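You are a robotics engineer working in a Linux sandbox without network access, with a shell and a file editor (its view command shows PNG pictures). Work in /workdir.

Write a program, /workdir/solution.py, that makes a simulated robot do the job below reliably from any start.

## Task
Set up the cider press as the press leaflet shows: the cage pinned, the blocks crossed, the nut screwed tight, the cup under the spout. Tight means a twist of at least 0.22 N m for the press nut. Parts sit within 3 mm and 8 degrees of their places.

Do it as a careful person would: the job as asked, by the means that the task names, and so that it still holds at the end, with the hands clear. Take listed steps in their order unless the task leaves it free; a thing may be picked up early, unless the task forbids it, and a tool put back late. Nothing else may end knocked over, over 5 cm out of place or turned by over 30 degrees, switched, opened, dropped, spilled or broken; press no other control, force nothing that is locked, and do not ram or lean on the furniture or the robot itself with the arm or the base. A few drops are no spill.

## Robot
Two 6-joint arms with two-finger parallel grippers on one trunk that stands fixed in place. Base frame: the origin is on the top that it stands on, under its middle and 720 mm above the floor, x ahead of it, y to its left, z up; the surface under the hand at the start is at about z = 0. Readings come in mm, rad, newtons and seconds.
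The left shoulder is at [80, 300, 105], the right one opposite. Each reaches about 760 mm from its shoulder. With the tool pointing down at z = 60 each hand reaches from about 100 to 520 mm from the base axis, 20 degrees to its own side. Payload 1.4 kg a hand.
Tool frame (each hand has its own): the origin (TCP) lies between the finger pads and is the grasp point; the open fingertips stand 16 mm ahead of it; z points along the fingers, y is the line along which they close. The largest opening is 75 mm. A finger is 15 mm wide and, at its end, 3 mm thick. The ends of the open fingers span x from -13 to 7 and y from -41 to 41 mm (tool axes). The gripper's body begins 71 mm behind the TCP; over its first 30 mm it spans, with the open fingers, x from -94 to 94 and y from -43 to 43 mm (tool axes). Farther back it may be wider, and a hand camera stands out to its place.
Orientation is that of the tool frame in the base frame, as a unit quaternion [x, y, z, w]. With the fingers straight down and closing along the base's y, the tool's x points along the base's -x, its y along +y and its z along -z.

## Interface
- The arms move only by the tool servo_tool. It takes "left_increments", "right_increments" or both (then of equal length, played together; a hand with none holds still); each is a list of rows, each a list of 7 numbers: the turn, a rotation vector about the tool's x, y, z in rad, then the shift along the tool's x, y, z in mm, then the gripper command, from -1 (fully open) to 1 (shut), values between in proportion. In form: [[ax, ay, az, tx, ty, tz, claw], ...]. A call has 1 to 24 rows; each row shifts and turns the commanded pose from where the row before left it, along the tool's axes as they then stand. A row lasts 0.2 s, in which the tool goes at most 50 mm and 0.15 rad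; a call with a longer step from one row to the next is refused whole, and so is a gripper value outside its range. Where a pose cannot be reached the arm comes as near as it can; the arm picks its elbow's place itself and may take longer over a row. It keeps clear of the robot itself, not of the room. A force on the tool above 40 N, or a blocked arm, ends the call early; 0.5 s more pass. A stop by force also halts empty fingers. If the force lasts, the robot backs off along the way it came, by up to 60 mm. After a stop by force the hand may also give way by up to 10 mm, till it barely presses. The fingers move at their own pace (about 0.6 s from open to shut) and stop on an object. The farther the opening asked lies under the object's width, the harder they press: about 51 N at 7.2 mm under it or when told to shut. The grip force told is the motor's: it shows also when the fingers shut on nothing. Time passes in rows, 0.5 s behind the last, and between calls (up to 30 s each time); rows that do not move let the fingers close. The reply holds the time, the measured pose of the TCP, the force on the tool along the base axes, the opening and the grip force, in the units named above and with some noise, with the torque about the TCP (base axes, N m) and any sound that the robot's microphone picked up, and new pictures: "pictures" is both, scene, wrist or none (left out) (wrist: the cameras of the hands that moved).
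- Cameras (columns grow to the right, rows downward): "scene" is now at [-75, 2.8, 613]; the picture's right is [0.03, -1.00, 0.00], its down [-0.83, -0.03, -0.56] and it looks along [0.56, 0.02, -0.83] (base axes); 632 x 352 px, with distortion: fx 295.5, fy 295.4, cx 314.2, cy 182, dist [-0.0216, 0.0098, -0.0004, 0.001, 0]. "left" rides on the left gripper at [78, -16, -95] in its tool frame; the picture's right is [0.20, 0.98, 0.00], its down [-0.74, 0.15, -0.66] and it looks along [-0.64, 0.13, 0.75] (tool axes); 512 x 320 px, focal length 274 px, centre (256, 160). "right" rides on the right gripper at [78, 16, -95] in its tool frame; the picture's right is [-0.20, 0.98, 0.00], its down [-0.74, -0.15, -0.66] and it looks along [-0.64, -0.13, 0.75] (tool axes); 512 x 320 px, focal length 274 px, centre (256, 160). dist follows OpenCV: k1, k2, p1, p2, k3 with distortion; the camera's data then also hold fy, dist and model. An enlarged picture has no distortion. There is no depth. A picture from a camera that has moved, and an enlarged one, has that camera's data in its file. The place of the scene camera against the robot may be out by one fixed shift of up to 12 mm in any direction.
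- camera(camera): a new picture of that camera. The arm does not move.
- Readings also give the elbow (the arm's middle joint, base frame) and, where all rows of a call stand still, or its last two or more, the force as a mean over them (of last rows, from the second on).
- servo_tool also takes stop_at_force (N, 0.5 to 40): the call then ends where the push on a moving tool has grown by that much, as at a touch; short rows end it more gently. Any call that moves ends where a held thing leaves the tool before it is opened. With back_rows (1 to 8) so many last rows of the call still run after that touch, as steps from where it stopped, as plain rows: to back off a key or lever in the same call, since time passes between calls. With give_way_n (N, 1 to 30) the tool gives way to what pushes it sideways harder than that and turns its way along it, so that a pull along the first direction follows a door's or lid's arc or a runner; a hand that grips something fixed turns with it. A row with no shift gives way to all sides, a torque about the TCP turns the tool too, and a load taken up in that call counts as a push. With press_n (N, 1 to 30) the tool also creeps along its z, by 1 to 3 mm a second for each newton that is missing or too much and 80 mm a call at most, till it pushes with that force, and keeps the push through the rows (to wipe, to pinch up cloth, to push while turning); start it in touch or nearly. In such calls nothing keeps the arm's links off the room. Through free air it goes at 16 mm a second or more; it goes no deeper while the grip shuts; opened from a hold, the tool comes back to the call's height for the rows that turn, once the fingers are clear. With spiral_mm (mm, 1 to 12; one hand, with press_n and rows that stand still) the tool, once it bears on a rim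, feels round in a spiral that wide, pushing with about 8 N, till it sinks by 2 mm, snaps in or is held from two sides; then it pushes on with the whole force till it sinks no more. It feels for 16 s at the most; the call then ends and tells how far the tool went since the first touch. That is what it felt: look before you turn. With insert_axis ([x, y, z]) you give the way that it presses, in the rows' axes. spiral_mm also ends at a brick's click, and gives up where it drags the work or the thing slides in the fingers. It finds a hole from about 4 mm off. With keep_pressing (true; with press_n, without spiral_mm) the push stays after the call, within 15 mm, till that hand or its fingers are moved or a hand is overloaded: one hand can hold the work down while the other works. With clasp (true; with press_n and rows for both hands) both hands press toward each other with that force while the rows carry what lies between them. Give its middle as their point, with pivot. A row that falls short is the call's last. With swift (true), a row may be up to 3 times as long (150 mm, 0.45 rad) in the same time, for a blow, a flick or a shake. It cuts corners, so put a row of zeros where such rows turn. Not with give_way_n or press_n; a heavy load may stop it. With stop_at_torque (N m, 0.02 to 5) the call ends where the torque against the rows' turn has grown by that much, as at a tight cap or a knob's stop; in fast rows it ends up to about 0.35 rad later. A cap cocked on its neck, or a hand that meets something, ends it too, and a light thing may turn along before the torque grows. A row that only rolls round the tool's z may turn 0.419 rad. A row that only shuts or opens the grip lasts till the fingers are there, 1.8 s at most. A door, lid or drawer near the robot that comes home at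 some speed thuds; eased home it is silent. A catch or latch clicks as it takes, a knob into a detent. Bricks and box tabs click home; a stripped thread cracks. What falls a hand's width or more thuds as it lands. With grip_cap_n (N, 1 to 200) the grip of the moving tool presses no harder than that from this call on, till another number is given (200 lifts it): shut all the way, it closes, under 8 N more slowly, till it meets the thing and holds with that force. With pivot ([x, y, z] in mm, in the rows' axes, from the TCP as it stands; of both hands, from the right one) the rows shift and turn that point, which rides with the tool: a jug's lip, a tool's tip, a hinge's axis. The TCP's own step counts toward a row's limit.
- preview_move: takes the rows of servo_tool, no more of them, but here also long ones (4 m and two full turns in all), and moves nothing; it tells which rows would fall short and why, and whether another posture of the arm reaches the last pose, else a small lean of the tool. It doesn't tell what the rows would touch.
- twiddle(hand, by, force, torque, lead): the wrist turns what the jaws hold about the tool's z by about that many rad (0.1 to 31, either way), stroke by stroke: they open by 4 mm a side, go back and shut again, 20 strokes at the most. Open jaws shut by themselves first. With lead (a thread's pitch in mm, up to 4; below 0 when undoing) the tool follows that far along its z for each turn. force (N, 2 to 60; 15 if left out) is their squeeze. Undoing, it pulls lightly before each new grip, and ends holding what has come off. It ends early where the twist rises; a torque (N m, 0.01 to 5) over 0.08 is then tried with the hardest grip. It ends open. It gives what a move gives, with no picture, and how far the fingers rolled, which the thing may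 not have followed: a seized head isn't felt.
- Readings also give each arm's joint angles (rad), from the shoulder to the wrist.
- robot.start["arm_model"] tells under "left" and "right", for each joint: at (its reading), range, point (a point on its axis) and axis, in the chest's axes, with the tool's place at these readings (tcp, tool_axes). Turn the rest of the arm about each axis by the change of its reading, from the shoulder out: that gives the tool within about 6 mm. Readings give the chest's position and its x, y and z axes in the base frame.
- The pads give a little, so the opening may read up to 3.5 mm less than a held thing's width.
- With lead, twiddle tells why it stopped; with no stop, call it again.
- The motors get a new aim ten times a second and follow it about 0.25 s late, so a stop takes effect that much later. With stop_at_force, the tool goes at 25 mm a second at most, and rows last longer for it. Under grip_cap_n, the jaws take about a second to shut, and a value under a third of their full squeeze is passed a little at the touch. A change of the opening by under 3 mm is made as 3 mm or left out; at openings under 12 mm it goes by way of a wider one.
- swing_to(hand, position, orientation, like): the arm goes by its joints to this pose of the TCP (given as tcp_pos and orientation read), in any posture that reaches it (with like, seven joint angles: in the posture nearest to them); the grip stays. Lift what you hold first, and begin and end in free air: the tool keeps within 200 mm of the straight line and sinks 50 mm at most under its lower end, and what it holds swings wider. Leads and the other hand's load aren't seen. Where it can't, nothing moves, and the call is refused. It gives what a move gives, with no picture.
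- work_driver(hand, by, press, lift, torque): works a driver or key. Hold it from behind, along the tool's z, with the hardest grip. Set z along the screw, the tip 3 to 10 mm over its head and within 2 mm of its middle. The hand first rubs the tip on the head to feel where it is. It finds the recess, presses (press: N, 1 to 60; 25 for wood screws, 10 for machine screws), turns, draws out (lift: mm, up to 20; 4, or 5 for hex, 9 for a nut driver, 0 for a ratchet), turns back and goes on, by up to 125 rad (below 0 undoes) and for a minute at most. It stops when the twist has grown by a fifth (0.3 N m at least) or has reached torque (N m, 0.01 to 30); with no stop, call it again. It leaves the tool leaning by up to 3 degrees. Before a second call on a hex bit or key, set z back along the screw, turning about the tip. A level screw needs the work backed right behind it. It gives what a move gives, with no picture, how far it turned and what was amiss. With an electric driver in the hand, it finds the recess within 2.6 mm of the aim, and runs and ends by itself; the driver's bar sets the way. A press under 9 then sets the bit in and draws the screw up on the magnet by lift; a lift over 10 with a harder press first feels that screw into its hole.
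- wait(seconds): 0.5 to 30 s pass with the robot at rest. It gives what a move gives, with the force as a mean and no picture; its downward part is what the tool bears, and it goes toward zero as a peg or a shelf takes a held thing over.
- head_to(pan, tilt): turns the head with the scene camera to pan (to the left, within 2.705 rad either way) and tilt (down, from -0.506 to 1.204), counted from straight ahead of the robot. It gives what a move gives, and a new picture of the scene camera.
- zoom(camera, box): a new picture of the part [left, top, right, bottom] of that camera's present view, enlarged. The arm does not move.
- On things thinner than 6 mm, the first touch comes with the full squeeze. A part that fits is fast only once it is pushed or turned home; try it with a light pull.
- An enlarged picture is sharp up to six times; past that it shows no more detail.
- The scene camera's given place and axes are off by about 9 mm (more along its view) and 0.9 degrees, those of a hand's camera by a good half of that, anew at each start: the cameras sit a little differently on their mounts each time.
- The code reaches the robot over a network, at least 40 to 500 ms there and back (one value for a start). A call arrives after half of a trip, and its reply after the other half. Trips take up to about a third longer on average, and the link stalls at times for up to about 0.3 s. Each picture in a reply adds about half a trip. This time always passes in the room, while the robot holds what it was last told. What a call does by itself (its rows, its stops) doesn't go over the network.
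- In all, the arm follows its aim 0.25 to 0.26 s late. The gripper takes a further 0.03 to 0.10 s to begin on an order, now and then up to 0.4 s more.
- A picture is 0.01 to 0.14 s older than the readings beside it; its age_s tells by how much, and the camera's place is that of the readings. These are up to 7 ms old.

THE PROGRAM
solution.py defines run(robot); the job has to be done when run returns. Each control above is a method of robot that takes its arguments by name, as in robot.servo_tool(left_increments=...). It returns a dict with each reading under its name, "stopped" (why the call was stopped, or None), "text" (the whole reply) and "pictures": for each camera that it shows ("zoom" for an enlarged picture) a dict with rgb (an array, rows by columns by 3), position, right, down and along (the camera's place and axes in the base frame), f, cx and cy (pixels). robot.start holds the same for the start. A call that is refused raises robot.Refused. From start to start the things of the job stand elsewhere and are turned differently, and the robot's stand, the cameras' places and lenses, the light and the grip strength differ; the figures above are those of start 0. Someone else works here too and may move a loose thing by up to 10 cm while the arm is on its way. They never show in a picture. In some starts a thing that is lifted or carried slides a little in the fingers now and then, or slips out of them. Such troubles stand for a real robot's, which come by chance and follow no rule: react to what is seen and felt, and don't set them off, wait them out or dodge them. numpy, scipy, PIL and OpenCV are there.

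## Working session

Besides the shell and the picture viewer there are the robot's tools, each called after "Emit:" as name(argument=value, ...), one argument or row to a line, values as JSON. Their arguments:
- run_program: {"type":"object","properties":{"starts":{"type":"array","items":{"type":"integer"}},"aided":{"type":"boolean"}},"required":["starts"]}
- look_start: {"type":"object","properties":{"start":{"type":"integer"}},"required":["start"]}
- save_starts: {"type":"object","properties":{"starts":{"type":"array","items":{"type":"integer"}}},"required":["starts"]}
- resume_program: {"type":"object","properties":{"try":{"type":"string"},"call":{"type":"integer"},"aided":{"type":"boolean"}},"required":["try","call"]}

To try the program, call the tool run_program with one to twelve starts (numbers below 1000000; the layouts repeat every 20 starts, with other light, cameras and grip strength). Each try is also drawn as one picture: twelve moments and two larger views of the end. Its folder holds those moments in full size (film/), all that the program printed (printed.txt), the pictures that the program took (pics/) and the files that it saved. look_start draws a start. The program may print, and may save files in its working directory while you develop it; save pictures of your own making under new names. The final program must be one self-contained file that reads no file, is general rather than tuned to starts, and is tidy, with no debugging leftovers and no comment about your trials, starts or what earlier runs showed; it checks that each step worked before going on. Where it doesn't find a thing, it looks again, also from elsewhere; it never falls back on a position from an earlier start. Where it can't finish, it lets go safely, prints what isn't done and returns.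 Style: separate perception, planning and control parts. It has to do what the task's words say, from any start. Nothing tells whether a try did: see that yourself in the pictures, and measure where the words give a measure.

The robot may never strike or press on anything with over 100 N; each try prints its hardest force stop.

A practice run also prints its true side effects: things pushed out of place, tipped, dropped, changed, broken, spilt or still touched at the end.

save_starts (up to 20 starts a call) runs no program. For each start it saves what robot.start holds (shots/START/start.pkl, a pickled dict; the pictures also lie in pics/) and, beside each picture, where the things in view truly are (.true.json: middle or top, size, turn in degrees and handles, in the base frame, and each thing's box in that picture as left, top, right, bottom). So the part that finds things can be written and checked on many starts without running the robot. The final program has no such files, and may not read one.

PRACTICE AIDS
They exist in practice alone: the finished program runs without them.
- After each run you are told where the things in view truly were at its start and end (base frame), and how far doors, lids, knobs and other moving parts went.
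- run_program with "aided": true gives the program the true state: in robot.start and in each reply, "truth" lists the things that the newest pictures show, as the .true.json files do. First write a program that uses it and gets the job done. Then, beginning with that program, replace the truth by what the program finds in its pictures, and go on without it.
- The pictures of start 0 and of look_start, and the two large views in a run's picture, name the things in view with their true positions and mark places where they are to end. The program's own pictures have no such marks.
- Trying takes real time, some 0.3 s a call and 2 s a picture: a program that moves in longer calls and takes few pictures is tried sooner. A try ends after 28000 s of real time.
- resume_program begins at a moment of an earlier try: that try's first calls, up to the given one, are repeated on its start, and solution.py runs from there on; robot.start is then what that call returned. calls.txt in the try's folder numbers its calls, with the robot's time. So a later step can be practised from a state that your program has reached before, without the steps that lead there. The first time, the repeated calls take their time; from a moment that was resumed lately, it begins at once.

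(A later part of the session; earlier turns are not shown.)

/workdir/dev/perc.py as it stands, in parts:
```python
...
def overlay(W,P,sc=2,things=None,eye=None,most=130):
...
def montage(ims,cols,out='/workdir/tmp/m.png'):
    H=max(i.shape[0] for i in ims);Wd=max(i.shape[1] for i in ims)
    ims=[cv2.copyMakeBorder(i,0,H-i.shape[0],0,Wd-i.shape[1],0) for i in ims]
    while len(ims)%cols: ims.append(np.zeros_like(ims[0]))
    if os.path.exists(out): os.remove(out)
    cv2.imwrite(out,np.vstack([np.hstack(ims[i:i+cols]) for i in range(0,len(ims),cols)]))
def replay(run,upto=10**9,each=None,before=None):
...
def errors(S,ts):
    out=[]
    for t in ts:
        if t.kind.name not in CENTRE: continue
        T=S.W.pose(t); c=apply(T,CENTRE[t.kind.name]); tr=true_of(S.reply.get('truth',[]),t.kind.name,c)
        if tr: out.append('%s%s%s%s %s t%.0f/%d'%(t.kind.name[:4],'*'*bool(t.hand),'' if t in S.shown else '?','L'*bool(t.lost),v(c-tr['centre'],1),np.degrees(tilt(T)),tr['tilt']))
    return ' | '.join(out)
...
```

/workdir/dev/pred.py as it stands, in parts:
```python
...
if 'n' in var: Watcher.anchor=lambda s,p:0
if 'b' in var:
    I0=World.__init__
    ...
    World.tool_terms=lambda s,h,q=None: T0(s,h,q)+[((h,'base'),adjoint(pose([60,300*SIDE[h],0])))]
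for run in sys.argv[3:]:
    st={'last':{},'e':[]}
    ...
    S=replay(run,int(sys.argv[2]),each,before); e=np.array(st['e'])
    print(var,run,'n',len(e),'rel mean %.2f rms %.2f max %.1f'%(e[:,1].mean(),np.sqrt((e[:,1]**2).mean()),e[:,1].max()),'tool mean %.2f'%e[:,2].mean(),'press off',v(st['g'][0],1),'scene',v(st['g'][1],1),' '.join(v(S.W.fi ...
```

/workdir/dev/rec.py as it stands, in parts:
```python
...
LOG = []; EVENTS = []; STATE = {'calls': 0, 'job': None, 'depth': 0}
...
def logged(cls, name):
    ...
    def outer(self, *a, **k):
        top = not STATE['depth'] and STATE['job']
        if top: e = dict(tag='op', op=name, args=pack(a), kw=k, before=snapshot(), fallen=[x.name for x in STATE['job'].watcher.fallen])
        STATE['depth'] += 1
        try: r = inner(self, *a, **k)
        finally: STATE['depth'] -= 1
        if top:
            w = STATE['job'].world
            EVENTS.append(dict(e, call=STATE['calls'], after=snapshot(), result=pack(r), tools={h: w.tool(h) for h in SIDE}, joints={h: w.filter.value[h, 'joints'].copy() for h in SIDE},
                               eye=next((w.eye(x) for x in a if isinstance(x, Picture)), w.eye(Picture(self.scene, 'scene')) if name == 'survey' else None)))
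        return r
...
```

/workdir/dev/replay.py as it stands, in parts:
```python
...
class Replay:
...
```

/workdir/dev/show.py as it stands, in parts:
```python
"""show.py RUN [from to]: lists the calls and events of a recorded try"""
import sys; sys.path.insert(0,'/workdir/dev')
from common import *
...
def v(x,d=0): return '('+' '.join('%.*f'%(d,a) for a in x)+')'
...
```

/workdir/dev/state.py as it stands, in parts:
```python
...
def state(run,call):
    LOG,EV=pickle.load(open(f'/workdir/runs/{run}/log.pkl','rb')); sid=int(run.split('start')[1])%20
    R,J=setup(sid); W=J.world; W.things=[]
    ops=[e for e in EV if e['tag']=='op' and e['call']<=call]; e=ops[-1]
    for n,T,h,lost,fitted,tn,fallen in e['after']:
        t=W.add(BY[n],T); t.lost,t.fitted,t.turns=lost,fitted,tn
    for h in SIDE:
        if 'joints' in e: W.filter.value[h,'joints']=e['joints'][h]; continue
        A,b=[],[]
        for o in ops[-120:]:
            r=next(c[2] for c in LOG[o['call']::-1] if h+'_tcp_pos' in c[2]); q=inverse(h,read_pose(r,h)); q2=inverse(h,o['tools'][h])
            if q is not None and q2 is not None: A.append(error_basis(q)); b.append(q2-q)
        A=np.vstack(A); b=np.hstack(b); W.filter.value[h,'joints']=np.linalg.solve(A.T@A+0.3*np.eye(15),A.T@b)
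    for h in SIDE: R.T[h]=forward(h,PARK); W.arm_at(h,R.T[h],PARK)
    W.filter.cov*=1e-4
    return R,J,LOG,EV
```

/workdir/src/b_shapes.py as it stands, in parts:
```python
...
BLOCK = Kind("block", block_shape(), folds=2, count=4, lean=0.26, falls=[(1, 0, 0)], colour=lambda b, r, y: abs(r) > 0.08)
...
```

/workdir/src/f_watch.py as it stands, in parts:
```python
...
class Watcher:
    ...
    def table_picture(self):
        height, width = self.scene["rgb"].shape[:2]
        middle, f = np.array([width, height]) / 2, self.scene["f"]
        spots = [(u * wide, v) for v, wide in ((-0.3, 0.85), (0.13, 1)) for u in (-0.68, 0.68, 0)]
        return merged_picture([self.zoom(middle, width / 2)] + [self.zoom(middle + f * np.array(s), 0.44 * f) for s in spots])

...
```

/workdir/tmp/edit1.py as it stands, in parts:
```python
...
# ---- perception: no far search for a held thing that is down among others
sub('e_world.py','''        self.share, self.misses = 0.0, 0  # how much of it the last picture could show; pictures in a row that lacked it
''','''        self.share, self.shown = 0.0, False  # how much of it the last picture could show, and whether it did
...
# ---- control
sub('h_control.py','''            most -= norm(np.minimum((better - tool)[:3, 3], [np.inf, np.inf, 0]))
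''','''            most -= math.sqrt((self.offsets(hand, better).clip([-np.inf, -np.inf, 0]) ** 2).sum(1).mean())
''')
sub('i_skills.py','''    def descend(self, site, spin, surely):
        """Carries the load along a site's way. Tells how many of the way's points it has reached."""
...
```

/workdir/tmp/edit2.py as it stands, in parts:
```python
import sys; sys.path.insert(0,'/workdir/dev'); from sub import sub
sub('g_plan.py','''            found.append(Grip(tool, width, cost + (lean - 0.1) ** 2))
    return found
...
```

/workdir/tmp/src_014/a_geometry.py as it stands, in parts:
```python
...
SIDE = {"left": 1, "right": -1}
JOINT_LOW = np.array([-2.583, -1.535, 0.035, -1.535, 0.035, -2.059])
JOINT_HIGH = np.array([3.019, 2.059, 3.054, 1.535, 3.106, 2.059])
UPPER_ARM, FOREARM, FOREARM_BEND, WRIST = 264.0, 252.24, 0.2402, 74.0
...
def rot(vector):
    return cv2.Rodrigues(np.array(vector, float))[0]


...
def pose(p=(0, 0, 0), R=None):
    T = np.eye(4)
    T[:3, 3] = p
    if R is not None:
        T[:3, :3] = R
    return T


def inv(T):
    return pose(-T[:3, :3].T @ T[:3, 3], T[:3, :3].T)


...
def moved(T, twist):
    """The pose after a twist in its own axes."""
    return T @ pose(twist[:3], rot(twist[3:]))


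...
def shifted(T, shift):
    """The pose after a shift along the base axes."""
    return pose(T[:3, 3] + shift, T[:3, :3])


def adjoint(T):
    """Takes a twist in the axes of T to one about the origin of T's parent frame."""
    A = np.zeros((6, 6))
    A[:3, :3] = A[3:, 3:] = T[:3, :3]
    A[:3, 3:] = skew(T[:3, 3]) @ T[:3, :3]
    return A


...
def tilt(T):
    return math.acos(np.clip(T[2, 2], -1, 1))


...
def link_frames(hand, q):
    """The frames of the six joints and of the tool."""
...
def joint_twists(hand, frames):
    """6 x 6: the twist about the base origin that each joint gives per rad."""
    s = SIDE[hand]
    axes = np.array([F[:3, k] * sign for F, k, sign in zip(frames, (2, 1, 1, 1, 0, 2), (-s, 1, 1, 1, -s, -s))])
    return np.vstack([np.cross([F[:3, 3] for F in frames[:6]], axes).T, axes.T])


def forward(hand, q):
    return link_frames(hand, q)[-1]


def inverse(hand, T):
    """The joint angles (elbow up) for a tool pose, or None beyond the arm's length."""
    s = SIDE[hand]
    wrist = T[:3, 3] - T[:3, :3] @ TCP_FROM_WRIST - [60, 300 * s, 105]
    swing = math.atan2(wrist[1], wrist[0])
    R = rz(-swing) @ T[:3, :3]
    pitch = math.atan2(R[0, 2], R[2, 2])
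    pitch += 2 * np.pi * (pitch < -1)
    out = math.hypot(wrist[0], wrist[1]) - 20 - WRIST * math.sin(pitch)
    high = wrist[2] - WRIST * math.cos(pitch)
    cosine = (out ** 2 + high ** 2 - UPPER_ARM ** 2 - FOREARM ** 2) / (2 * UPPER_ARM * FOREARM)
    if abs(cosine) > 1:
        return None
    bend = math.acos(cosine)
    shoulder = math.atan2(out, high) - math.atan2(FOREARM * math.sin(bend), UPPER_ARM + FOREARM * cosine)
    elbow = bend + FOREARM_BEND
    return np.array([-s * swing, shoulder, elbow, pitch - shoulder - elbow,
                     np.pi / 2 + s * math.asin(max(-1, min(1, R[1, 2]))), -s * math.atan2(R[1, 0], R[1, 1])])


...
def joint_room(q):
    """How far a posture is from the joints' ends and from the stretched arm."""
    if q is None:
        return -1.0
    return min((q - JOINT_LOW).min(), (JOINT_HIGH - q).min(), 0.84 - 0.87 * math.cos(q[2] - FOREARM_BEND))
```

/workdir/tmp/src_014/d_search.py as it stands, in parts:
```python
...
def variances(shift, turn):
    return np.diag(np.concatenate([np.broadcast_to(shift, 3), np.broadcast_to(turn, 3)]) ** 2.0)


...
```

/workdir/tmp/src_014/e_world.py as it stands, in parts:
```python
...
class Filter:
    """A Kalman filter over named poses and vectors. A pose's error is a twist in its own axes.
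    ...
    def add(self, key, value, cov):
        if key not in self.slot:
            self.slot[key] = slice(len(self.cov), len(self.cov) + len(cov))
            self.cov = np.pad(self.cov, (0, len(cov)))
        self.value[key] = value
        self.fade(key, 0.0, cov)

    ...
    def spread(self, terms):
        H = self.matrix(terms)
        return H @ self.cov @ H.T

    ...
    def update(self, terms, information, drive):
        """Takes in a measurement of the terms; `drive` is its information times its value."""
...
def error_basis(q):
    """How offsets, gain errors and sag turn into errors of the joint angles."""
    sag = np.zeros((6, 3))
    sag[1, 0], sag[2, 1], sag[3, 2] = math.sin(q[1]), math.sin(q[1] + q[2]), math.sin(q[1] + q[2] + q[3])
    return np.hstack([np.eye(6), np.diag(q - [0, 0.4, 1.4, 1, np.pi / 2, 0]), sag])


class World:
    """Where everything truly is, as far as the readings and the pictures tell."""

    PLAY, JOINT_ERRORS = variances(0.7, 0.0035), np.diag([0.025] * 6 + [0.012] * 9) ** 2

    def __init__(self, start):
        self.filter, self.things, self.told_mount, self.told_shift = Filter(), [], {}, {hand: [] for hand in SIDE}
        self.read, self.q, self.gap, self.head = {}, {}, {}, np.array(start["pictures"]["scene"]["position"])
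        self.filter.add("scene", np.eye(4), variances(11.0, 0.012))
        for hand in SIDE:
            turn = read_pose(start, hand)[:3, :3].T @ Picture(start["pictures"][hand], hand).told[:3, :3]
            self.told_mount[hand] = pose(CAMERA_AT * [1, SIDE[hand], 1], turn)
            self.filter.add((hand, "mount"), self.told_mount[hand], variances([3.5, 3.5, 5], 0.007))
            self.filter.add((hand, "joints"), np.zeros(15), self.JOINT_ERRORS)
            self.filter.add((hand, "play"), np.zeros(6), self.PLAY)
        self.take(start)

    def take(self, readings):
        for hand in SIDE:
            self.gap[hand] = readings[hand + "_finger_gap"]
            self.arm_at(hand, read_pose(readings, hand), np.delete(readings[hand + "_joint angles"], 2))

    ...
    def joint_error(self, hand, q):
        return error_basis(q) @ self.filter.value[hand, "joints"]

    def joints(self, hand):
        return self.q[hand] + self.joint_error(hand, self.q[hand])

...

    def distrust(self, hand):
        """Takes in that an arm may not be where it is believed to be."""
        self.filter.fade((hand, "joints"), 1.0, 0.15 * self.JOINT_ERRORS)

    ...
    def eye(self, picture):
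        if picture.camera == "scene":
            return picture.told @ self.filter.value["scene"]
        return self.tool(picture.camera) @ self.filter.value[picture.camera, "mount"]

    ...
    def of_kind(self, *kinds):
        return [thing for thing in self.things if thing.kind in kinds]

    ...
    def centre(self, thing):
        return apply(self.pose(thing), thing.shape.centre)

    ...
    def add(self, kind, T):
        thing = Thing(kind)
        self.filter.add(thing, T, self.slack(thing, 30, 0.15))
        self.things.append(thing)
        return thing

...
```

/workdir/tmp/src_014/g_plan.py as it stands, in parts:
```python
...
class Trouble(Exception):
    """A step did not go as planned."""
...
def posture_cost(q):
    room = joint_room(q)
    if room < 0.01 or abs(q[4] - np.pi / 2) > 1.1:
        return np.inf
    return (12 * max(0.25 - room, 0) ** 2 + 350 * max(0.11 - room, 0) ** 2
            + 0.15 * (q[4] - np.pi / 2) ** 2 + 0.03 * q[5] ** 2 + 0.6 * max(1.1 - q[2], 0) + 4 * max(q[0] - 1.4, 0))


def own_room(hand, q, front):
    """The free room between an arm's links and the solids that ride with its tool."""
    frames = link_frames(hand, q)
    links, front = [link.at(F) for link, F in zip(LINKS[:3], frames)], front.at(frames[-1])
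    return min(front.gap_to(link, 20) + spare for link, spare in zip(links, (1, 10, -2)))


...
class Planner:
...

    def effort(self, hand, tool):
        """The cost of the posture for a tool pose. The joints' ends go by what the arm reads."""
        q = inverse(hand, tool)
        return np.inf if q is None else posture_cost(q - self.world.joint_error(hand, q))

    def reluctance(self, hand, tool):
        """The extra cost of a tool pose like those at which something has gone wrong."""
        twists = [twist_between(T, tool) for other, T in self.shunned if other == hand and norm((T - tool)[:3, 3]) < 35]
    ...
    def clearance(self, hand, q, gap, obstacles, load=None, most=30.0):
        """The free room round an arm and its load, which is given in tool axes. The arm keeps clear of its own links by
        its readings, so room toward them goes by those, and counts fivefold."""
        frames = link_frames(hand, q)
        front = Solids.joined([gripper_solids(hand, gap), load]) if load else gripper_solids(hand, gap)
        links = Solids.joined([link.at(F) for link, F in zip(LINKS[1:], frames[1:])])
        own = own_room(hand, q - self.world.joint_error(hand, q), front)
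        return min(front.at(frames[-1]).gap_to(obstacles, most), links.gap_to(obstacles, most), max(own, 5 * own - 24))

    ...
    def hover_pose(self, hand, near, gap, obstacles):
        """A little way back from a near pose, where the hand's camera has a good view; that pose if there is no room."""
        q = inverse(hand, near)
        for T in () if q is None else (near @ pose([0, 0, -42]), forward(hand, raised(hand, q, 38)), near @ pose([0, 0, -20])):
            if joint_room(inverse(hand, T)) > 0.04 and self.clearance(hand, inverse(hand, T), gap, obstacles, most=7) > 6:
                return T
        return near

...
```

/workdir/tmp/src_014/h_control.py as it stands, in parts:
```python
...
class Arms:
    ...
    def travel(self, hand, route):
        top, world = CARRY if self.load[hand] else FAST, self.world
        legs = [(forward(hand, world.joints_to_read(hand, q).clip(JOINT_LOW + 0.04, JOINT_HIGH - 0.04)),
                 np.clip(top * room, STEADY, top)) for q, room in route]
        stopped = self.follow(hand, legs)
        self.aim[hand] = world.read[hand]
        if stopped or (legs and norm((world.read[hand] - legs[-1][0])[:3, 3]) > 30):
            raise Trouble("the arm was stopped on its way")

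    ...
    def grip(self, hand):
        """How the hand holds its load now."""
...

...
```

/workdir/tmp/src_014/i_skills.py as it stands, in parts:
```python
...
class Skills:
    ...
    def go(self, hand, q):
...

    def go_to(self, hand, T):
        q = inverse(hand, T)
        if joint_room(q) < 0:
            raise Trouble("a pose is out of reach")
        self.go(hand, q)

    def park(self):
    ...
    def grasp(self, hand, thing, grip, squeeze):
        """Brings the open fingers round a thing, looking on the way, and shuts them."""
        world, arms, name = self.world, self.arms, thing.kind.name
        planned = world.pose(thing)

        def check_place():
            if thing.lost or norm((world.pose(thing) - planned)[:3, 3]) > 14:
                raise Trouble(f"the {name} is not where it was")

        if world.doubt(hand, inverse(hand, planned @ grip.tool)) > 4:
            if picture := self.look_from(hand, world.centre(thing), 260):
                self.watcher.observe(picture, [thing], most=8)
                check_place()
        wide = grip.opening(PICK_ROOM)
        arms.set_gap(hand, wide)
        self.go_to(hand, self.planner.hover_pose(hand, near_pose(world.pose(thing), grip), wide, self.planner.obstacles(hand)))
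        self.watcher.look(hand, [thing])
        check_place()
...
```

```bash
cd /workdir; cat > /tmp/ed.py <<'E'
import sys; sys.path.insert(0,'/workdir/dev'); from sub import sub
sub('a_geometry.py','''def inverse(hand, T):
    """The joint angles (elbow up) for a tool pose, or None beyond the arm's length."""''','''def inverse(hand, T, stretch=False):
    """The joint angles (elbow up) for a tool pose. Beyond the arm's length: None, or else the stretched arm."""''')
sub('a_geometry.py','''    if abs(cosine) > 1:
        return None
    bend = math.acos(cosine)
    shoulder = math.atan2(out, high) - math.atan2(FOREARM * math.sin(bend), UPPER_ARM + FOREARM * cosine)
''','''    if abs(cosine) > 1 and not stretch:
        return None
    bend = math.acos(max(-1, min(1, cosine)))
    shoulder = math.atan2(out, high) - math.atan2(FOREARM * math.sin(bend), UPPER_ARM + FOREARM * math.cos(bend))
''')
sub('e_world.py','''    PLAY, JOINT_ERRORS = variances(0.7, 0.0035), np.diag([0.025] * 6 + [0.012] * 9) ** 2
''','''    PLAY, JOINT_ERRORS = variances(0.7, 0.0035), np.diag([0.012] * 3 + [0.048] * 3 + [0.01] * 6 + [0.012] * 3) ** 2
''')
sub('e_world.py','''            self.filter.add((hand, "play"), np.zeros(6), self.PLAY)
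        self.take(start)
''','''            self.filter.add((hand, "shift"), np.zeros(3), 20 ** 2 * np.eye(3))
            self.filter.add((hand, "play"), np.zeros(6), self.PLAY)
        self.take(start)
        for hand in SIDE:  # where an arm starts, its tool's place is read about right
            self.filter.update(self.place_terms(hand, self.q[hand]), np.eye(3) / 3 ** 2, np.zeros(3))
''')
s=open('/workdir/src/e_world.py').read()
a=s.index('    def joints(self, hand):'); b=s.index('    def distrust(self, hand):')
s=s[:a]+'''    def frames(self, hand, q):
        """The frames of the joints and the tool at these readings, with the arm's lasting errors."""
        return [shifted(F, self.filter.value[hand, "shift"]) for F in link_frames(hand, q + self.joint_error(hand, q))]

    def tool(self, hand):
        return moved(self.frames(hand, self.q[hand])[-1], self.filter.value[hand, "play"])

    def joints(self, hand):
        return inverse(hand, self.frames(hand, self.q[hand])[-1], stretch=True)

    def joints_to_read(self, hand, T):
        """The joint angles that the arm reads when its tool is truly at a pose."""
        q = inverse(hand, shifted(T, -self.filter.value[hand, "shift"]), stretch=True)
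        return q - self.joint_error(hand, q - self.joint_error(hand, q))

    def pose_to_read(self, hand, T):
        return forward(hand, self.joints_to_read(hand, moved(T, -self.filter.value[hand, "play"])))

    def tool_terms(self, hand, q=None):
        """The tool's twist about the base origin, now or at other readings."""
        q = self.q[hand] if q is None else q
        frames = self.frames(hand, q)
        return [((hand, "joints"), joint_twists(hand, frames) @ error_basis(q)), ((hand, "shift"), np.eye(6, 3)),
                ((hand, "play"), adjoint(frames[-1]))]

    def place_terms(self, hand, q):
        return [(key, adjoint(inv(self.frames(hand, q)[-1]))[:3] @ J) for key, J in self.tool_terms(hand, q)]

    def doubt(self, hand, T=None):
        """The standard error of the tool's place, now or at another pose."""
        q = self.q[hand] if T is None else self.joints_to_read(hand, T)
        return math.sqrt(np.linalg.eigvalsh(self.filter.spread(self.place_terms(hand, q)))[2])

'''+s[b:]
open('/workdir/src/e_world.py','w').write(s)
sub('g_plan.py','''        """The cost of the posture for a tool pose. The joints' ends go by what the arm reads."""
        q = inverse(hand, tool)
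        return np.inf if q is None else posture_cost(q - self.world.joint_error(hand, q))
''','''        """The cost of the posture for a tool pose. The joints' ends go by what the arm reads."""
        q = inverse(hand, tool)
        if q is None or q[2] < FOREARM_BEND + 0.25:
            return np.inf
        return posture_cost(self.world.joints_to_read(hand, tool))
''')
sub('g_plan.py','own_room(hand, q - self.world.joint_error(hand, q), front)','own_room(hand, self.world.joints_to_read(hand, frames[-1]), front)')
sub('h_control.py','''        legs = [(forward(hand, world.joints_to_read(hand, q).clip(JOINT_LOW + 0.04, JOINT_HIGH - 0.04)),''','''        legs = [(forward(hand, world.joints_to_read(hand, forward(hand, q)).clip(JOINT_LOW + 0.04, JOINT_HIGH - 0.04)),''')
sub('i_skills.py','world.doubt(hand, inverse(hand, planned @ grip.tool))','world.doubt(hand, planned @ grip.tool)')
E
python3 /tmp/ed.py; grep -n "joint_error\|joints_to_read\|\.doubt(hand, \|tool_terms" src/*.py | grep -v "^src/e_world"
sed -i "s/joints={h: w.filter.value\[h, 'joints'\].copy() for h in SIDE},/joints={h: w.filter.value[h, 'joints'].copy() for h in SIDE}, shifts={h: w.filter.value[h, 'shift'].copy() for h in SIDE},/" dev/rec.py
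sed -i "s/if 'joints' in e: W.filter.value\[h,'joints'\]=e\['joints'\]\[h\]; continue/if 'joints' in e: W.filter.value[h,'joints']=e['joints'][h]; W.filter.value[h,'shift']=e['shifts'][h] if 'shifts' in e else np.zeros(3); continue/" dev/state.py
head -12 dev/show.py; cat build.py
```

```text
src/g_plan.py:240:        return posture_cost(self.world.joints_to_read(hand, tool))
src/g_plan.py:267:        own = own_room(hand, self.world.joints_to_read(hand, frames[-1]), front)
src/h_control.py:82:        legs = [(forward(hand, world.joints_to_read(hand, forward(hand, q)).clip(JOINT_LOW + 0.04, JOINT_HIGH - 0.04)),
src/i_skills.py:83:        if world.doubt(hand, planned @ grip.tool) > 4:
"""show.py RUN [from to]: lists the calls and events of a recorded try"""
import sys; sys.path.insert(0,'/workdir/dev')
from common import *
load_src('z', globals())
from dims import KINDS as TK
np.set_printoptions(precision=1, suppress=True, linewidth=170)
TRUE={'low-eyed cage half':LOW_HALF,'high-eyed cage half':HIGH_HALF,'locking pin':PIN,'half-moon lid':LID,'pressing block':BLOCK,'thrust plate':PLATE,'thrust washer':WASHER,'tasting cup':CUP,'press nut':NUT,'cider press':PRESS}
CENTRE={k.name:np.array(TK[n][1],float) for n,k in TRUE.items() if n in TK}
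CENTRE.update({'press':np.array([-12.0,0,104.5]),'nut':np.array([0,0,13.]),'cup':np.array([0,0,19.]),'pin':np.array([0,0,35.]),'washer':np.array([0,0,5.]),'plate':np.array([0,0,6.]),'block':np.array([0,0,11.])})
BY={k.name:k for k in KINDS}; NAME={k.name:n for n,k in TRUE.items()}
def true_of(truth,kind,c):
    ts=[t for t in truth if t['name']==NAME.get(kind)]
"""build.py [addon.py ...]: joins src/*.py (and, for practice, add-ons) into solution.py"""
import glob, sys
text = "".join(open(f).read() for f in sorted(glob.glob("/workdir/src/*.py")))
for f in sys.argv[1:]:
    text += "\n\n" + open(f).read()
compile(text, "solution.py", "exec")
open("/workdir/solution.py", "w").write(text)
print(len(text.splitlines()), "lines")
```

```bash
cd /workdir; cat > /tmp/ed.py <<'E'
import sys; sys.path.insert(0,'/workdir/dev'); from sub import sub
sub('g_plan.py','''    def effort(self, hand, tool):
        """The cost of the posture for a tool pose. The joints' ends go by what the arm reads."""
        q = inverse(hand, tool)
        if q is None or q[2] < FOREARM_BEND + 0.25:
            return np.inf
        return posture_cost(self.world.joints_to_read(hand, tool))
''','''    def posture(self, hand, tool):
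        """The joints' readings at a tool pose, as their ends go by those; None beyond the arm's length."""
        q = inverse(hand, tool)
        return None if q is None or q[2] < FOREARM_BEND + 0.25 else self.world.joints_to_read(hand, tool)

    def effort(self, hand, tool):
        return posture_cost(self.posture(hand, tool))
''')
sub('g_plan.py','if joint_room(inverse(hand, T)) > 0.04 and','if joint_room(self.posture(hand, T)) > 0.04 and')
sub('i_skills.py','''        q = inverse(hand, T)
        if joint_room(q) < 0:
            raise Trouble("a pose is out of reach")
        self.go(hand, q)
''','''        if joint_room(self.planner.posture(hand, T)) < -0.02:
            raise Trouble("a pose is out of reach")
        self.go(hand, inverse(hand, T))
''')
E
python3 /tmp/ed.py; cd dev; export OMP_NUM_THREADS=1 OPENBLAS_NUM_THREADS=1; (time python3 pred.py a 420 014_start68 014_start56) > /tmp/p1.txt 2>&1 & (python3 pred.py a 420 014_start63 014_start47) > /tmp/p2.txt 2>&1; wait; cat /tmp/p1.txt /tmp/p2.txt
```

```text
a 014_start68 n 15 rel mean 1.28 rms 1.43 max 3.1 tool mean 1.04 press off (0.5 -0.3 1.0) scene (-0.3 -0.0 -0.5) 
376 no thing for turn_frame
387 no thing for turn_frame
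a 014_start56 n 16 rel mean 2.36 rms 3.11 max 8.2 tool mean 1.68 press off (-0.4 -0.9 1.1) scene (-0.2 0.2 -0.1) 

real	0m53.836s
user	0m52.944s
sys	0m0.622s
a 014_start63 n 17 rel mean 1.51 rms 1.98 max 5.4 tool mean 0.93 press off (0.4 -0.3 1.0) scene (-1.0 0.3 -0.2) 
318 no thing for turn_frame
328 no thing for attach
333 no thing for loosen
340 no thing for detach
344 no thing for turn_frame
351 no thing for attach
354 no thing for loosen
372 no thing for detach
378 no thing for seat
a 014_start47 n 16 rel mean 1.34 rms 1.46 max 2.9 tool mean 1.13 press off (-0.1 -1.2 0.8) scene (-0.4 1.1 -0.5) 
```

```bash
cd /workdir/dev; cat > /tmp/ed.py <<'E'
s=open('pred.py').read()
a=s.index("if 'b' in var:"); b=s.index("for run in sys.argv[3:]")
s=s[:a]+'''E=lambda k,d: float(os.environ.get(k,d))
World.JOINT_ERRORS=np.diag([E('J1',.012)]*3+[E('J4',.048)]*3+[E('G1',.01)]*3+[E('G4',.01)]*3+[E('SG',.012)]*3)**2
World.PLAY=variances(E('PS',.7),E('PT',.0035))
if 'b' in var:
    I0=World.__init__; TK0=World.take
    def take(s,r):
        for h in SIDE:
            if (h,'base') not in s.filter.value: s.filter.add((h,'base'),np.zeros(3),E('BT',0.008)**2*np.eye(3))
        TK0(s,r)
    World.take=take
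    F0=World.frames
    World.frames=lambda s,h,q: [pose([60,300*SIDE[h],0],rot(s.filter.value[h,'base']))@pose([-60,-300*SIDE[h],0])@F for F in F0(s,h,q)]
    T0=World.tool_terms
    World.tool_terms=lambda s,h,q=None: T0(s,h,q)+[((h,'base'),adjoint(pose([60,300*SIDE[h],0]))[:,3:])]
if 'p' in var:
    U0=Filter.update
    Filter.update=lambda s,terms,information,drive: None if information.shape==(3,3) and information[0,0]==1/9 else U0(s,terms,information,drive)
res=[]
'''+s[b:]
s=s[:s.index("    print(var,run,")]+'''    res.append((e[:,1].mean(),np.sqrt((e[:,1]**2).mean()),e[:,1].max(),e[:,2].mean()))
    if os.environ.get('V'): print(var,run,'n',len(e),v(e[:,1],1),' '.join(v(S.W.filter.value[h,'shift'],0)+v(np.degrees(S.W.filter.value[h,'joints'][:6]),1) for h in SIDE),flush=True)
res=np.array(res); print('RES',var,{k:os.environ[k] for k in ('J1','J4','G1','G4','SG','PS','PT','BT') if k in os.environ},v(res[:,0],2),'mean %.2f rms %.2f max %.1f tool %.2f'%(res[:,0].mean(),np.sqrt((res[:,1]**2).mean()),res[:,2].max(),res[:,3].mean()))
'''
open('pred.py','w').write(s)
E
python3 /tmp/ed.py; export OMP_NUM_THREADS=1 OPENBLAS_NUM_THREADS=1; ls ../runs | grep 014 | tr '\n' ' '; R="014_start68 014_start63 014_start56 014_start47"
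(V=1 python3 pred.py a 400 $R;  python3 pred.py ap 400 $R; J1=.025 python3 pred.py a 400 $R; G1=.02 G4=.02 python3 pred.py a 400 $R) 2>&1 | grep -v "no thing" > /tmp/p1.txt & (python3 pred.py ab 400 $R; SG=.025 python3 pred.py a 400 $R; PS=1 PT=.005 python3 pred.py a 400 $R; J1=.025 J4=.03 python3 pred.py abp 400 $R) 2>&1 | grep -v "no thing" > /tmp/p2.txt; wait; cat /tmp/p1.txt /tmp/p2.txt
```

```text
014_start41 014_start45 014_start46 014_start47 014_start49 014_start50 014_start53 014_start56 014_start58 014_start60 014_start63 014_start68 a 014_start68 n 13 (3.1 0.9 1.1 0.6 1.4 1.5 1.9 2.0 0.7 1.1 1.6 1.0 0.8) (-17 -3 2)(0.1 0.2 -0.4 -3.4 1.6 -0.1) (16 1 -0)(0.6 0.3 -0.1 4.0 2.6 3.7)
a 014_start63 n 16 (4.1 5.4 1.6 1.0 1.5 0.9 0.4 1.2 0.7 0.6 1.3 1.3 1.9 0.5 0.9 1.1) (-13 2 5)(-0.5 0.4 -0.2 -3.2 -1.3 1.6) (-3 1 1)(0.4 0.4 -0.5 -0.4 0.9 -3.0)
a 014_start56 n 16 (6.4 3.5 8.2 2.8 1.5 1.0 1.6 2.6 1.5 0.9 2.1 1.1 1.1 1.4 1.0 1.0) (6 4 0)(-0.2 0.6 -0.4 1.9 -1.8 0.2) (11 -5 -0)(0.2 0.7 -0.5 2.7 -0.3 2.5)
a 014_start47 n 15 (1.5 1.7 1.3 2.9 0.5 2.1 1.2 1.4 1.2 0.5 1.8 0.9 1.0 1.0 1.0) (1 4 1)(-0.2 0.4 -0.5 0.9 -1.7 1.4) (13 2 -1)(0.3 0.6 -0.6 3.7 0.8 -3.7)
RES a {} (1.34 1.53 2.36 1.32) mean 1.64 rms 2.13 max 8.2 tool 1.19
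RES ap {} (1.39 1.46 2.46 1.30) mean 1.65 rms 2.22 max 9.9 tool 1.21
RES a {'J1': '.025'} (1.34 1.50 1.95 1.31) mean 1.53 rms 1.89 max 7.0 tool 1.09
RES a {'G1': '.02', 'G4': '.02'} (1.32 1.52 2.06 1.35) mean 1.56 rms 2.05 max 8.7 tool 1.07
RES ab {} (1.14 1.15 1.75 1.12) mean 1.29 rms 1.58 max 6.4 tool 0.97
RES a {'SG': '.025'} (1.46 1.48 2.50 1.38) mean 1.70 rms 2.21 max 8.0 tool 1.24
RES a {'PS': '1', 'PT': '.005'} (1.52 1.71 2.32 1.54) mean 1.77 rms 2.17 max 8.1 tool 1.37
RES abp {'J1': '.025', 'J4': '.03'} (1.21 1.13 1.75 1.18) mean 1.32 rms 1.61 max 6.6 tool 0.99
```

```bash
cd /workdir/dev; export OMP_NUM_THREADS=1 OPENBLAS_NUM_THREADS=1; sed -i "s/+v(np.degrees(S.W.filter.value\[h,'joints'\]\[:6\]),1) for h in SIDE)/+v(np.degrees(S.W.filter.value[h,'joints'][:6]),1)+(v(np.degrees(S.W.filter.value[h,'base']),2) if 'b' in var else '') for h in SIDE)/" pred.py;  R="014_start68 014_start63 014_start56 014_start47"; R2="014_start41 014_start45 014_start46 014_start49"
(V=1 python3 pred.py ab 400 $R;  BT=.015 python3 pred.py ab 400 $R; PS=.5 PT=.0025 python3 pred.py ab 400 $R; G1=.02 G4=.02 J1=.02 python3 pred.py ab 400 $R) 2>&1 | grep -v "no thing" > /tmp/p1.txt & (V=1 python3 pred.py ab 400 $R2; python3 pred.py a 400 $R2; python3 pred.py abn 400 $R;  SG=.005 python3 pred.py ab 400 $R) 2>&1 | grep -v "no thing" > /tmp/p2.txt; wait; cat /tmp/p1.txt /tmp/p2.txt
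```

```text
ab 014_start68 n 13 (2.3 0.6 0.8 0.4 1.4 1.4 1.7 1.6 0.7 0.9 1.5 0.9 0.7) (-16 -2 1)(0.0 0.6 -0.3 -3.6 1.4 -0.0)(0.18 -0.92 -0.04) (16 0 -2)(0.4 0.5 -0.3 3.9 2.6 3.6)(0.29 -0.53 0.19)
ab 014_start63 n 16 (3.2 1.5 0.6 0.9 1.3 0.8 0.4 1.1 0.5 0.6 1.4 1.4 2.3 0.4 1.0 1.0) (-11 2 1)(-0.5 0.4 -0.1 -2.7 -1.4 1.4)(0.46 -0.91 0.25) (-3 2 -0)(0.2 0.4 -0.5 -0.4 0.9 -3.0)(0.06 -0.40 0.12)
ab 014_start56 n 16 (3.5 2.0 6.4 2.0 0.9 1.2 1.1 2.1 1.7 0.2 1.6 1.3 0.9 1.4 0.7 0.9) (8 5 -1)(-0.4 1.0 -0.5 1.7 -2.7 0.2)(0.01 -0.91 0.20) (11 -6 -2)(0.2 0.7 -0.3 2.7 -0.4 2.6)(-0.22 -0.54 0.11)
ab 014_start47 n 15 (1.7 1.5 0.8 2.2 0.2 1.4 0.9 0.8 0.5 0.7 2.1 0.7 1.4 0.8 1.0) (2 5 -2)(-0.2 0.4 -0.5 0.8 -1.8 1.4)(0.09 -0.64 0.10) (14 2 -3)(0.1 0.8 -0.6 3.7 0.8 -3.7)(-0.06 -0.68 0.17)
RES ab {} (1.14 1.15 1.75 1.12) mean 1.29 rms 1.58 max 6.4 tool 0.97
RES ab {'BT': '.015'} (1.15 1.13 1.67 1.10) mean 1.26 rms 1.53 max 5.9 tool 0.94
RES ab {'PS': '.5', 'PT': '.0025'} (1.09 1.02 1.71 1.04) mean 1.21 rms 1.61 max 7.5 tool 0.87
RES ab {'J1': '.02', 'G1': '.02', 'G4': '.02'} (1.14 1.16 2.04 1.11) mean 1.36 rms 1.82 max 7.8 tool 0.99
ab 014_start41 n 14 (2.0 1.3 1.1 1.4 3.2 0.5 1.4 1.1 0.5 1.4 1.7 1.1 0.7 0.4) (-2 -2 0)(0.1 0.4 -0.2 -0.8 0.7 -3.4)(0.07 -0.58 -0.03) (-4 -3 3)(-0.2 0.9 -0.3 -1.2 -1.1 0.4)(-0.07 -0.84 -0.08)
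ab 014_start45 n 16 (1.5 0.5 1.0 1.0 0.8 1.1 0.4 0.8 0.7 1.4 1.7 1.0 1.3 0.8 0.8 0.6) (14 -4 -1)(-0.5 0.8 0.1 2.6 -1.0 -6.8)(0.09 -1.13 0.18) (7 -2 -2)(-0.0 0.9 -0.3 1.5 -0.6 0.1)(-0.03 -0.89 -0.01)
ab 014_start46 n 18 (1.3 2.2 0.5 1.1 1.1 0.6 3.1 1.3 1.3 1.1 0.7 0.5 0.8 0.3 0.7 1.1 0.7 0.4) (-7 1 3)(0.2 1.2 0.0 -2.6 0.8 1.2)(-0.09 -1.39 -0.05) (3 -0 0)(0.2 0.8 -0.8 0.8 0.8 0.0)(-0.05 -0.62 0.11)
ab 014_start49 n 15 (1.4 1.7 1.5 1.3 0.5 1.9 0.3 0.6 2.1 1.1 0.9 0.5 0.5 1.2 1.0) (11 -1 -2)(0.2 0.7 -0.1 2.6 1.8 1.3)(-0.06 -0.85 -0.14) (-5 -6 1)(-0.5 0.9 -0.8 -1.2 -2.6 1.5)(-0.13 -0.85 -0.21)
RES ab {} (1.26 0.97 1.04 1.10) mean 1.09 rms 1.24 max 3.2 tool 0.90
RES a {} (1.67 1.23 1.21 1.34) mean 1.36 rms 1.57 max 4.1 tool 1.14
RES abn {} (1.19 1.07 1.82 1.09) mean 1.29 rms 1.62 max 7.3 tool 0.96
RES ab {'SG': '.005'} (1.20 1.21 1.84 1.24) mean 1.37 rms 1.65 max 6.3 tool 1.00
```

```bash
cd /workdir; cat > /tmp/ed.py <<'E'
import sys; sys.path.insert(0,'/workdir/dev'); from sub import sub
sub('e_world.py','''            self.filter.add((hand, "shift"), np.zeros(3), 20 ** 2 * np.eye(3))
''','''            self.filter.add((hand, "foot"), np.eye(4), variances(20.0, 0.012))
''')
sub('e_world.py','variances(0.7, 0.0035), np.diag','variances(0.6, 0.003), np.diag')
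sub('e_world.py','[shifted(F, self.filter.value[hand, "shift"]) for F in','[self.filter.value[hand, "foot"] @ F for F in')
sub('e_world.py','inverse(hand, shifted(T, -self.filter.value[hand, "shift"]), stretch=True)','inverse(hand, inv(self.filter.value[hand, "foot"]) @ T, stretch=True)')
sub('e_world.py','''error_basis(q)), ((hand, "shift"), np.eye(6, 3)),
                ((hand, "play"), adjoint(frames[-1]))]''','''error_basis(q)), ((hand, "play"), adjoint(frames[-1])),
                ((hand, "foot"), adjoint(self.filter.value[hand, "foot"]))]''')
E
python3 /tmp/ed.py; sed -i "s/shifts={h: w.filter.value\[h, 'shift'\]/feet={h: w.filter.value[h, 'foot']/" dev/rec.py; sed -i "s/W.filter.value\[h,'shift'\]=e\['shifts'\]\[h\] if 'shifts' in e else np.zeros(3)/W.filter.value[h,'foot']=e['feet'][h] if 'feet' in e else np.eye(4)/" dev/state.py; sed -i "s/v(S.W.filter.value\[h,'shift'\],0)/v(S.W.filter.value[h,'foot'][:3,3],0)/; s/E('PS',.7),E('PT',.0035)/E('PS',.6),E('PT',.003)/" dev/pred.py
cd dev; export OMP_NUM_THREADS=1 OPENBLAS_NUM_THREADS=1; R="014_start68 014_start63 014_start56 014_start47"; R2="014_start41 014_start45 014_start46 014_start49"
(python3 pred.py a 400 $R; python3 gauge.py $R 014_start50 014_start53) 2>&1 | grep -v "no thing" > /tmp/p1.txt & (python3 pred.py a 400 $R2; python3 gauge.py $R2 014_start58 014_start60) 2>&1 | grep -v "no thing" > /tmp/p2.txt; wait; cat /tmp/p1.txt /tmp/p2.txt
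```

```text
RES a {} (1.11 1.07 1.63 1.04) mean 1.21 rms 1.49 max 5.9 tool 0.90
014_start68 G (0.7 0.5 -0.0) (-0.1 -0.4 -0.1) res 3.0 | missing ['block', 'lid'] false [] | G (0.1 1.0 0.4) (-0.0 0.0 0.0) res 1.5 doubt 3.1 3.0
014_start63 G (-0.1 0.1 0.1) (-0.1 -0.1 -0.1) res 2.2 | missing [] false [] | G (0.1 0.3 0.1) (-0.1 0.1 -0.1) res 1.3 doubt 3.7 3.1
014_start56 G (-0.5 -0.0 0.5) (-0.1 -0.2 -0.0) res 2.3 | missing ['block'] false ['block@(204 368 9) e0.52'] | G (-0.1 0.7 0.7) (-0.1 0.0 0.1) res 1.7 doubt 3.7 3.7
014_start47 G (0.2 -0.1 -0.1) (0.0 -0.2 -0.0) res 1.4 | missing [] false ['block@(164 518 19) e0.56'] | G (-0.4 1.1 0.3) (-0.1 0.1 -0.0) res 1.3 doubt 2.7 3.5
014_start50 G (-0.4 0.6 0.7) (-0.1 0.2 0.1) res 2.1 | missing [] false [] | G (-0.1 1.0 0.5) (-0.0 0.2 0.0) res 1.2 doubt 6.0 4.3
014_start53 G (0.3 -1.0 0.1) (0.1 0.1 0.1) res 1.9 | missing [] false [] | G (0.2 0.6 0.6) (-0.1 0.1 -0.0) res 1.7 doubt 6.0 4.3
RES a {} (1.17 0.92 1.03 0.99) mean 1.03 rms 1.17 max 3.0 tool 0.85
014_start41 G (-0.0 -0.2 0.1) (0.0 -0.4 0.0) res 2.1 | missing [] false [] | G (-0.8 1.4 0.7) (-0.1 0.1 -0.1) res 2.0 doubt 5.9 4.2
014_start45 G (-0.0 0.4 0.1) (-0.1 -0.4 -0.0) res 2.5 | missing ['lid'] false [] | G (0.1 0.6 0.2) (-0.1 -0.2 -0.1) res 1.6 doubt 2.8 3.2
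014_start46 G (0.6 0.1 0.0) (-0.0 -0.2 0.0) res 1.8 | missing [] false [] | G (0.0 0.7 0.2) (-0.0 -0.1 -0.0) res 1.8 doubt 5.4 4.2
014_start49 G (-0.5 1.0 0.2) (-0.1 -0.0 -0.0) res 1.8 | missing ['lid'] false [] | G (-0.0 1.1 0.0) (-0.2 0.1 -0.1) res 1.5 doubt 6.1 4.1
014_start58 G (-0.3 -0.5 0.0) (-0.1 -0.0 -0.0) res 2.1 | missing ['block'] false [] | G (0.1 0.5 -0.1) (-0.1 -0.0 -0.0) res 1.0 doubt 5.9 4.1
014_start60 G (-0.3 0.4 0.3) (-0.1 -0.2 0.0) res 1.9 | missing [] false [] | G (-0.1 0.6 0.2) (-0.1 0.1 -0.0) res 1.7 doubt 5.1 4.3
```

```bash
cd /workdir/dev; export OMP_NUM_THREADS=1 OPENBLAS_NUM_THREADS=1; cat > /tmp/ph.py <<'E'
import sys; sys.path.insert(0,'/workdir/dev')
from perc import *
ims=[]
for run in sys.argv[1:]:
    R=Replay(run); upto=next(e['call'] for e in R.EV if e.get('op')=='survey')
    def each(S,o):
        if o['op']=='survey':
            P=S.V.table_picture(); im=overlay(S.W,P,1); ims.append(cv2.resize(im,None,fx=1500/im.shape[1],fy=1500/im.shape[1],interpolation=cv2.INTER_AREA))
            truth=next(R.LOG[i][2]['truth'] for i in range(12,0,-1) if R.LOG[i][0]=='head_to')
            print(run,[(v(S.W.centre(t)),round(t.evidence,2),round(np.degrees(tilt(S.W.pose(t))))) for t in S.W.of_kind(BLOCK)],[(v(t['centre']),t['tilt']) for t in truth if 'pressing block'==t['name']])
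    replay(run,upto,each)
montage(ims,1)
E
python3 /tmp/ph.py 014_start47 014_start56
```

```text
014_start47 [('(400 -324 16)', np.float64(0.83), 0), ('(348 -323 17)', np.float64(0.76), 0), ('(208 -304 21)', np.float64(0.72), 11), ('(164 518 19)', np.float64(0.56), 1)] [('(127 -427 11)', 0), ('(209 -304 20)', 12), ('(345 -321 21)', 0), ('(397 -321 21)', 0)]
014_start56 [('(340 -296 18)', np.float64(0.79), 0), ('(258 -261 18)', np.float64(0.79), 3), ('(392 -303 18)', np.float64(0.77), 0), ('(204 368 9)', np.float64(0.52), 26)] [('(257 -259 21)', 0), ('(170 -382 11)', 90), ('(338 -294 21)', 0), ('(390 -300 21)', 0)]
```

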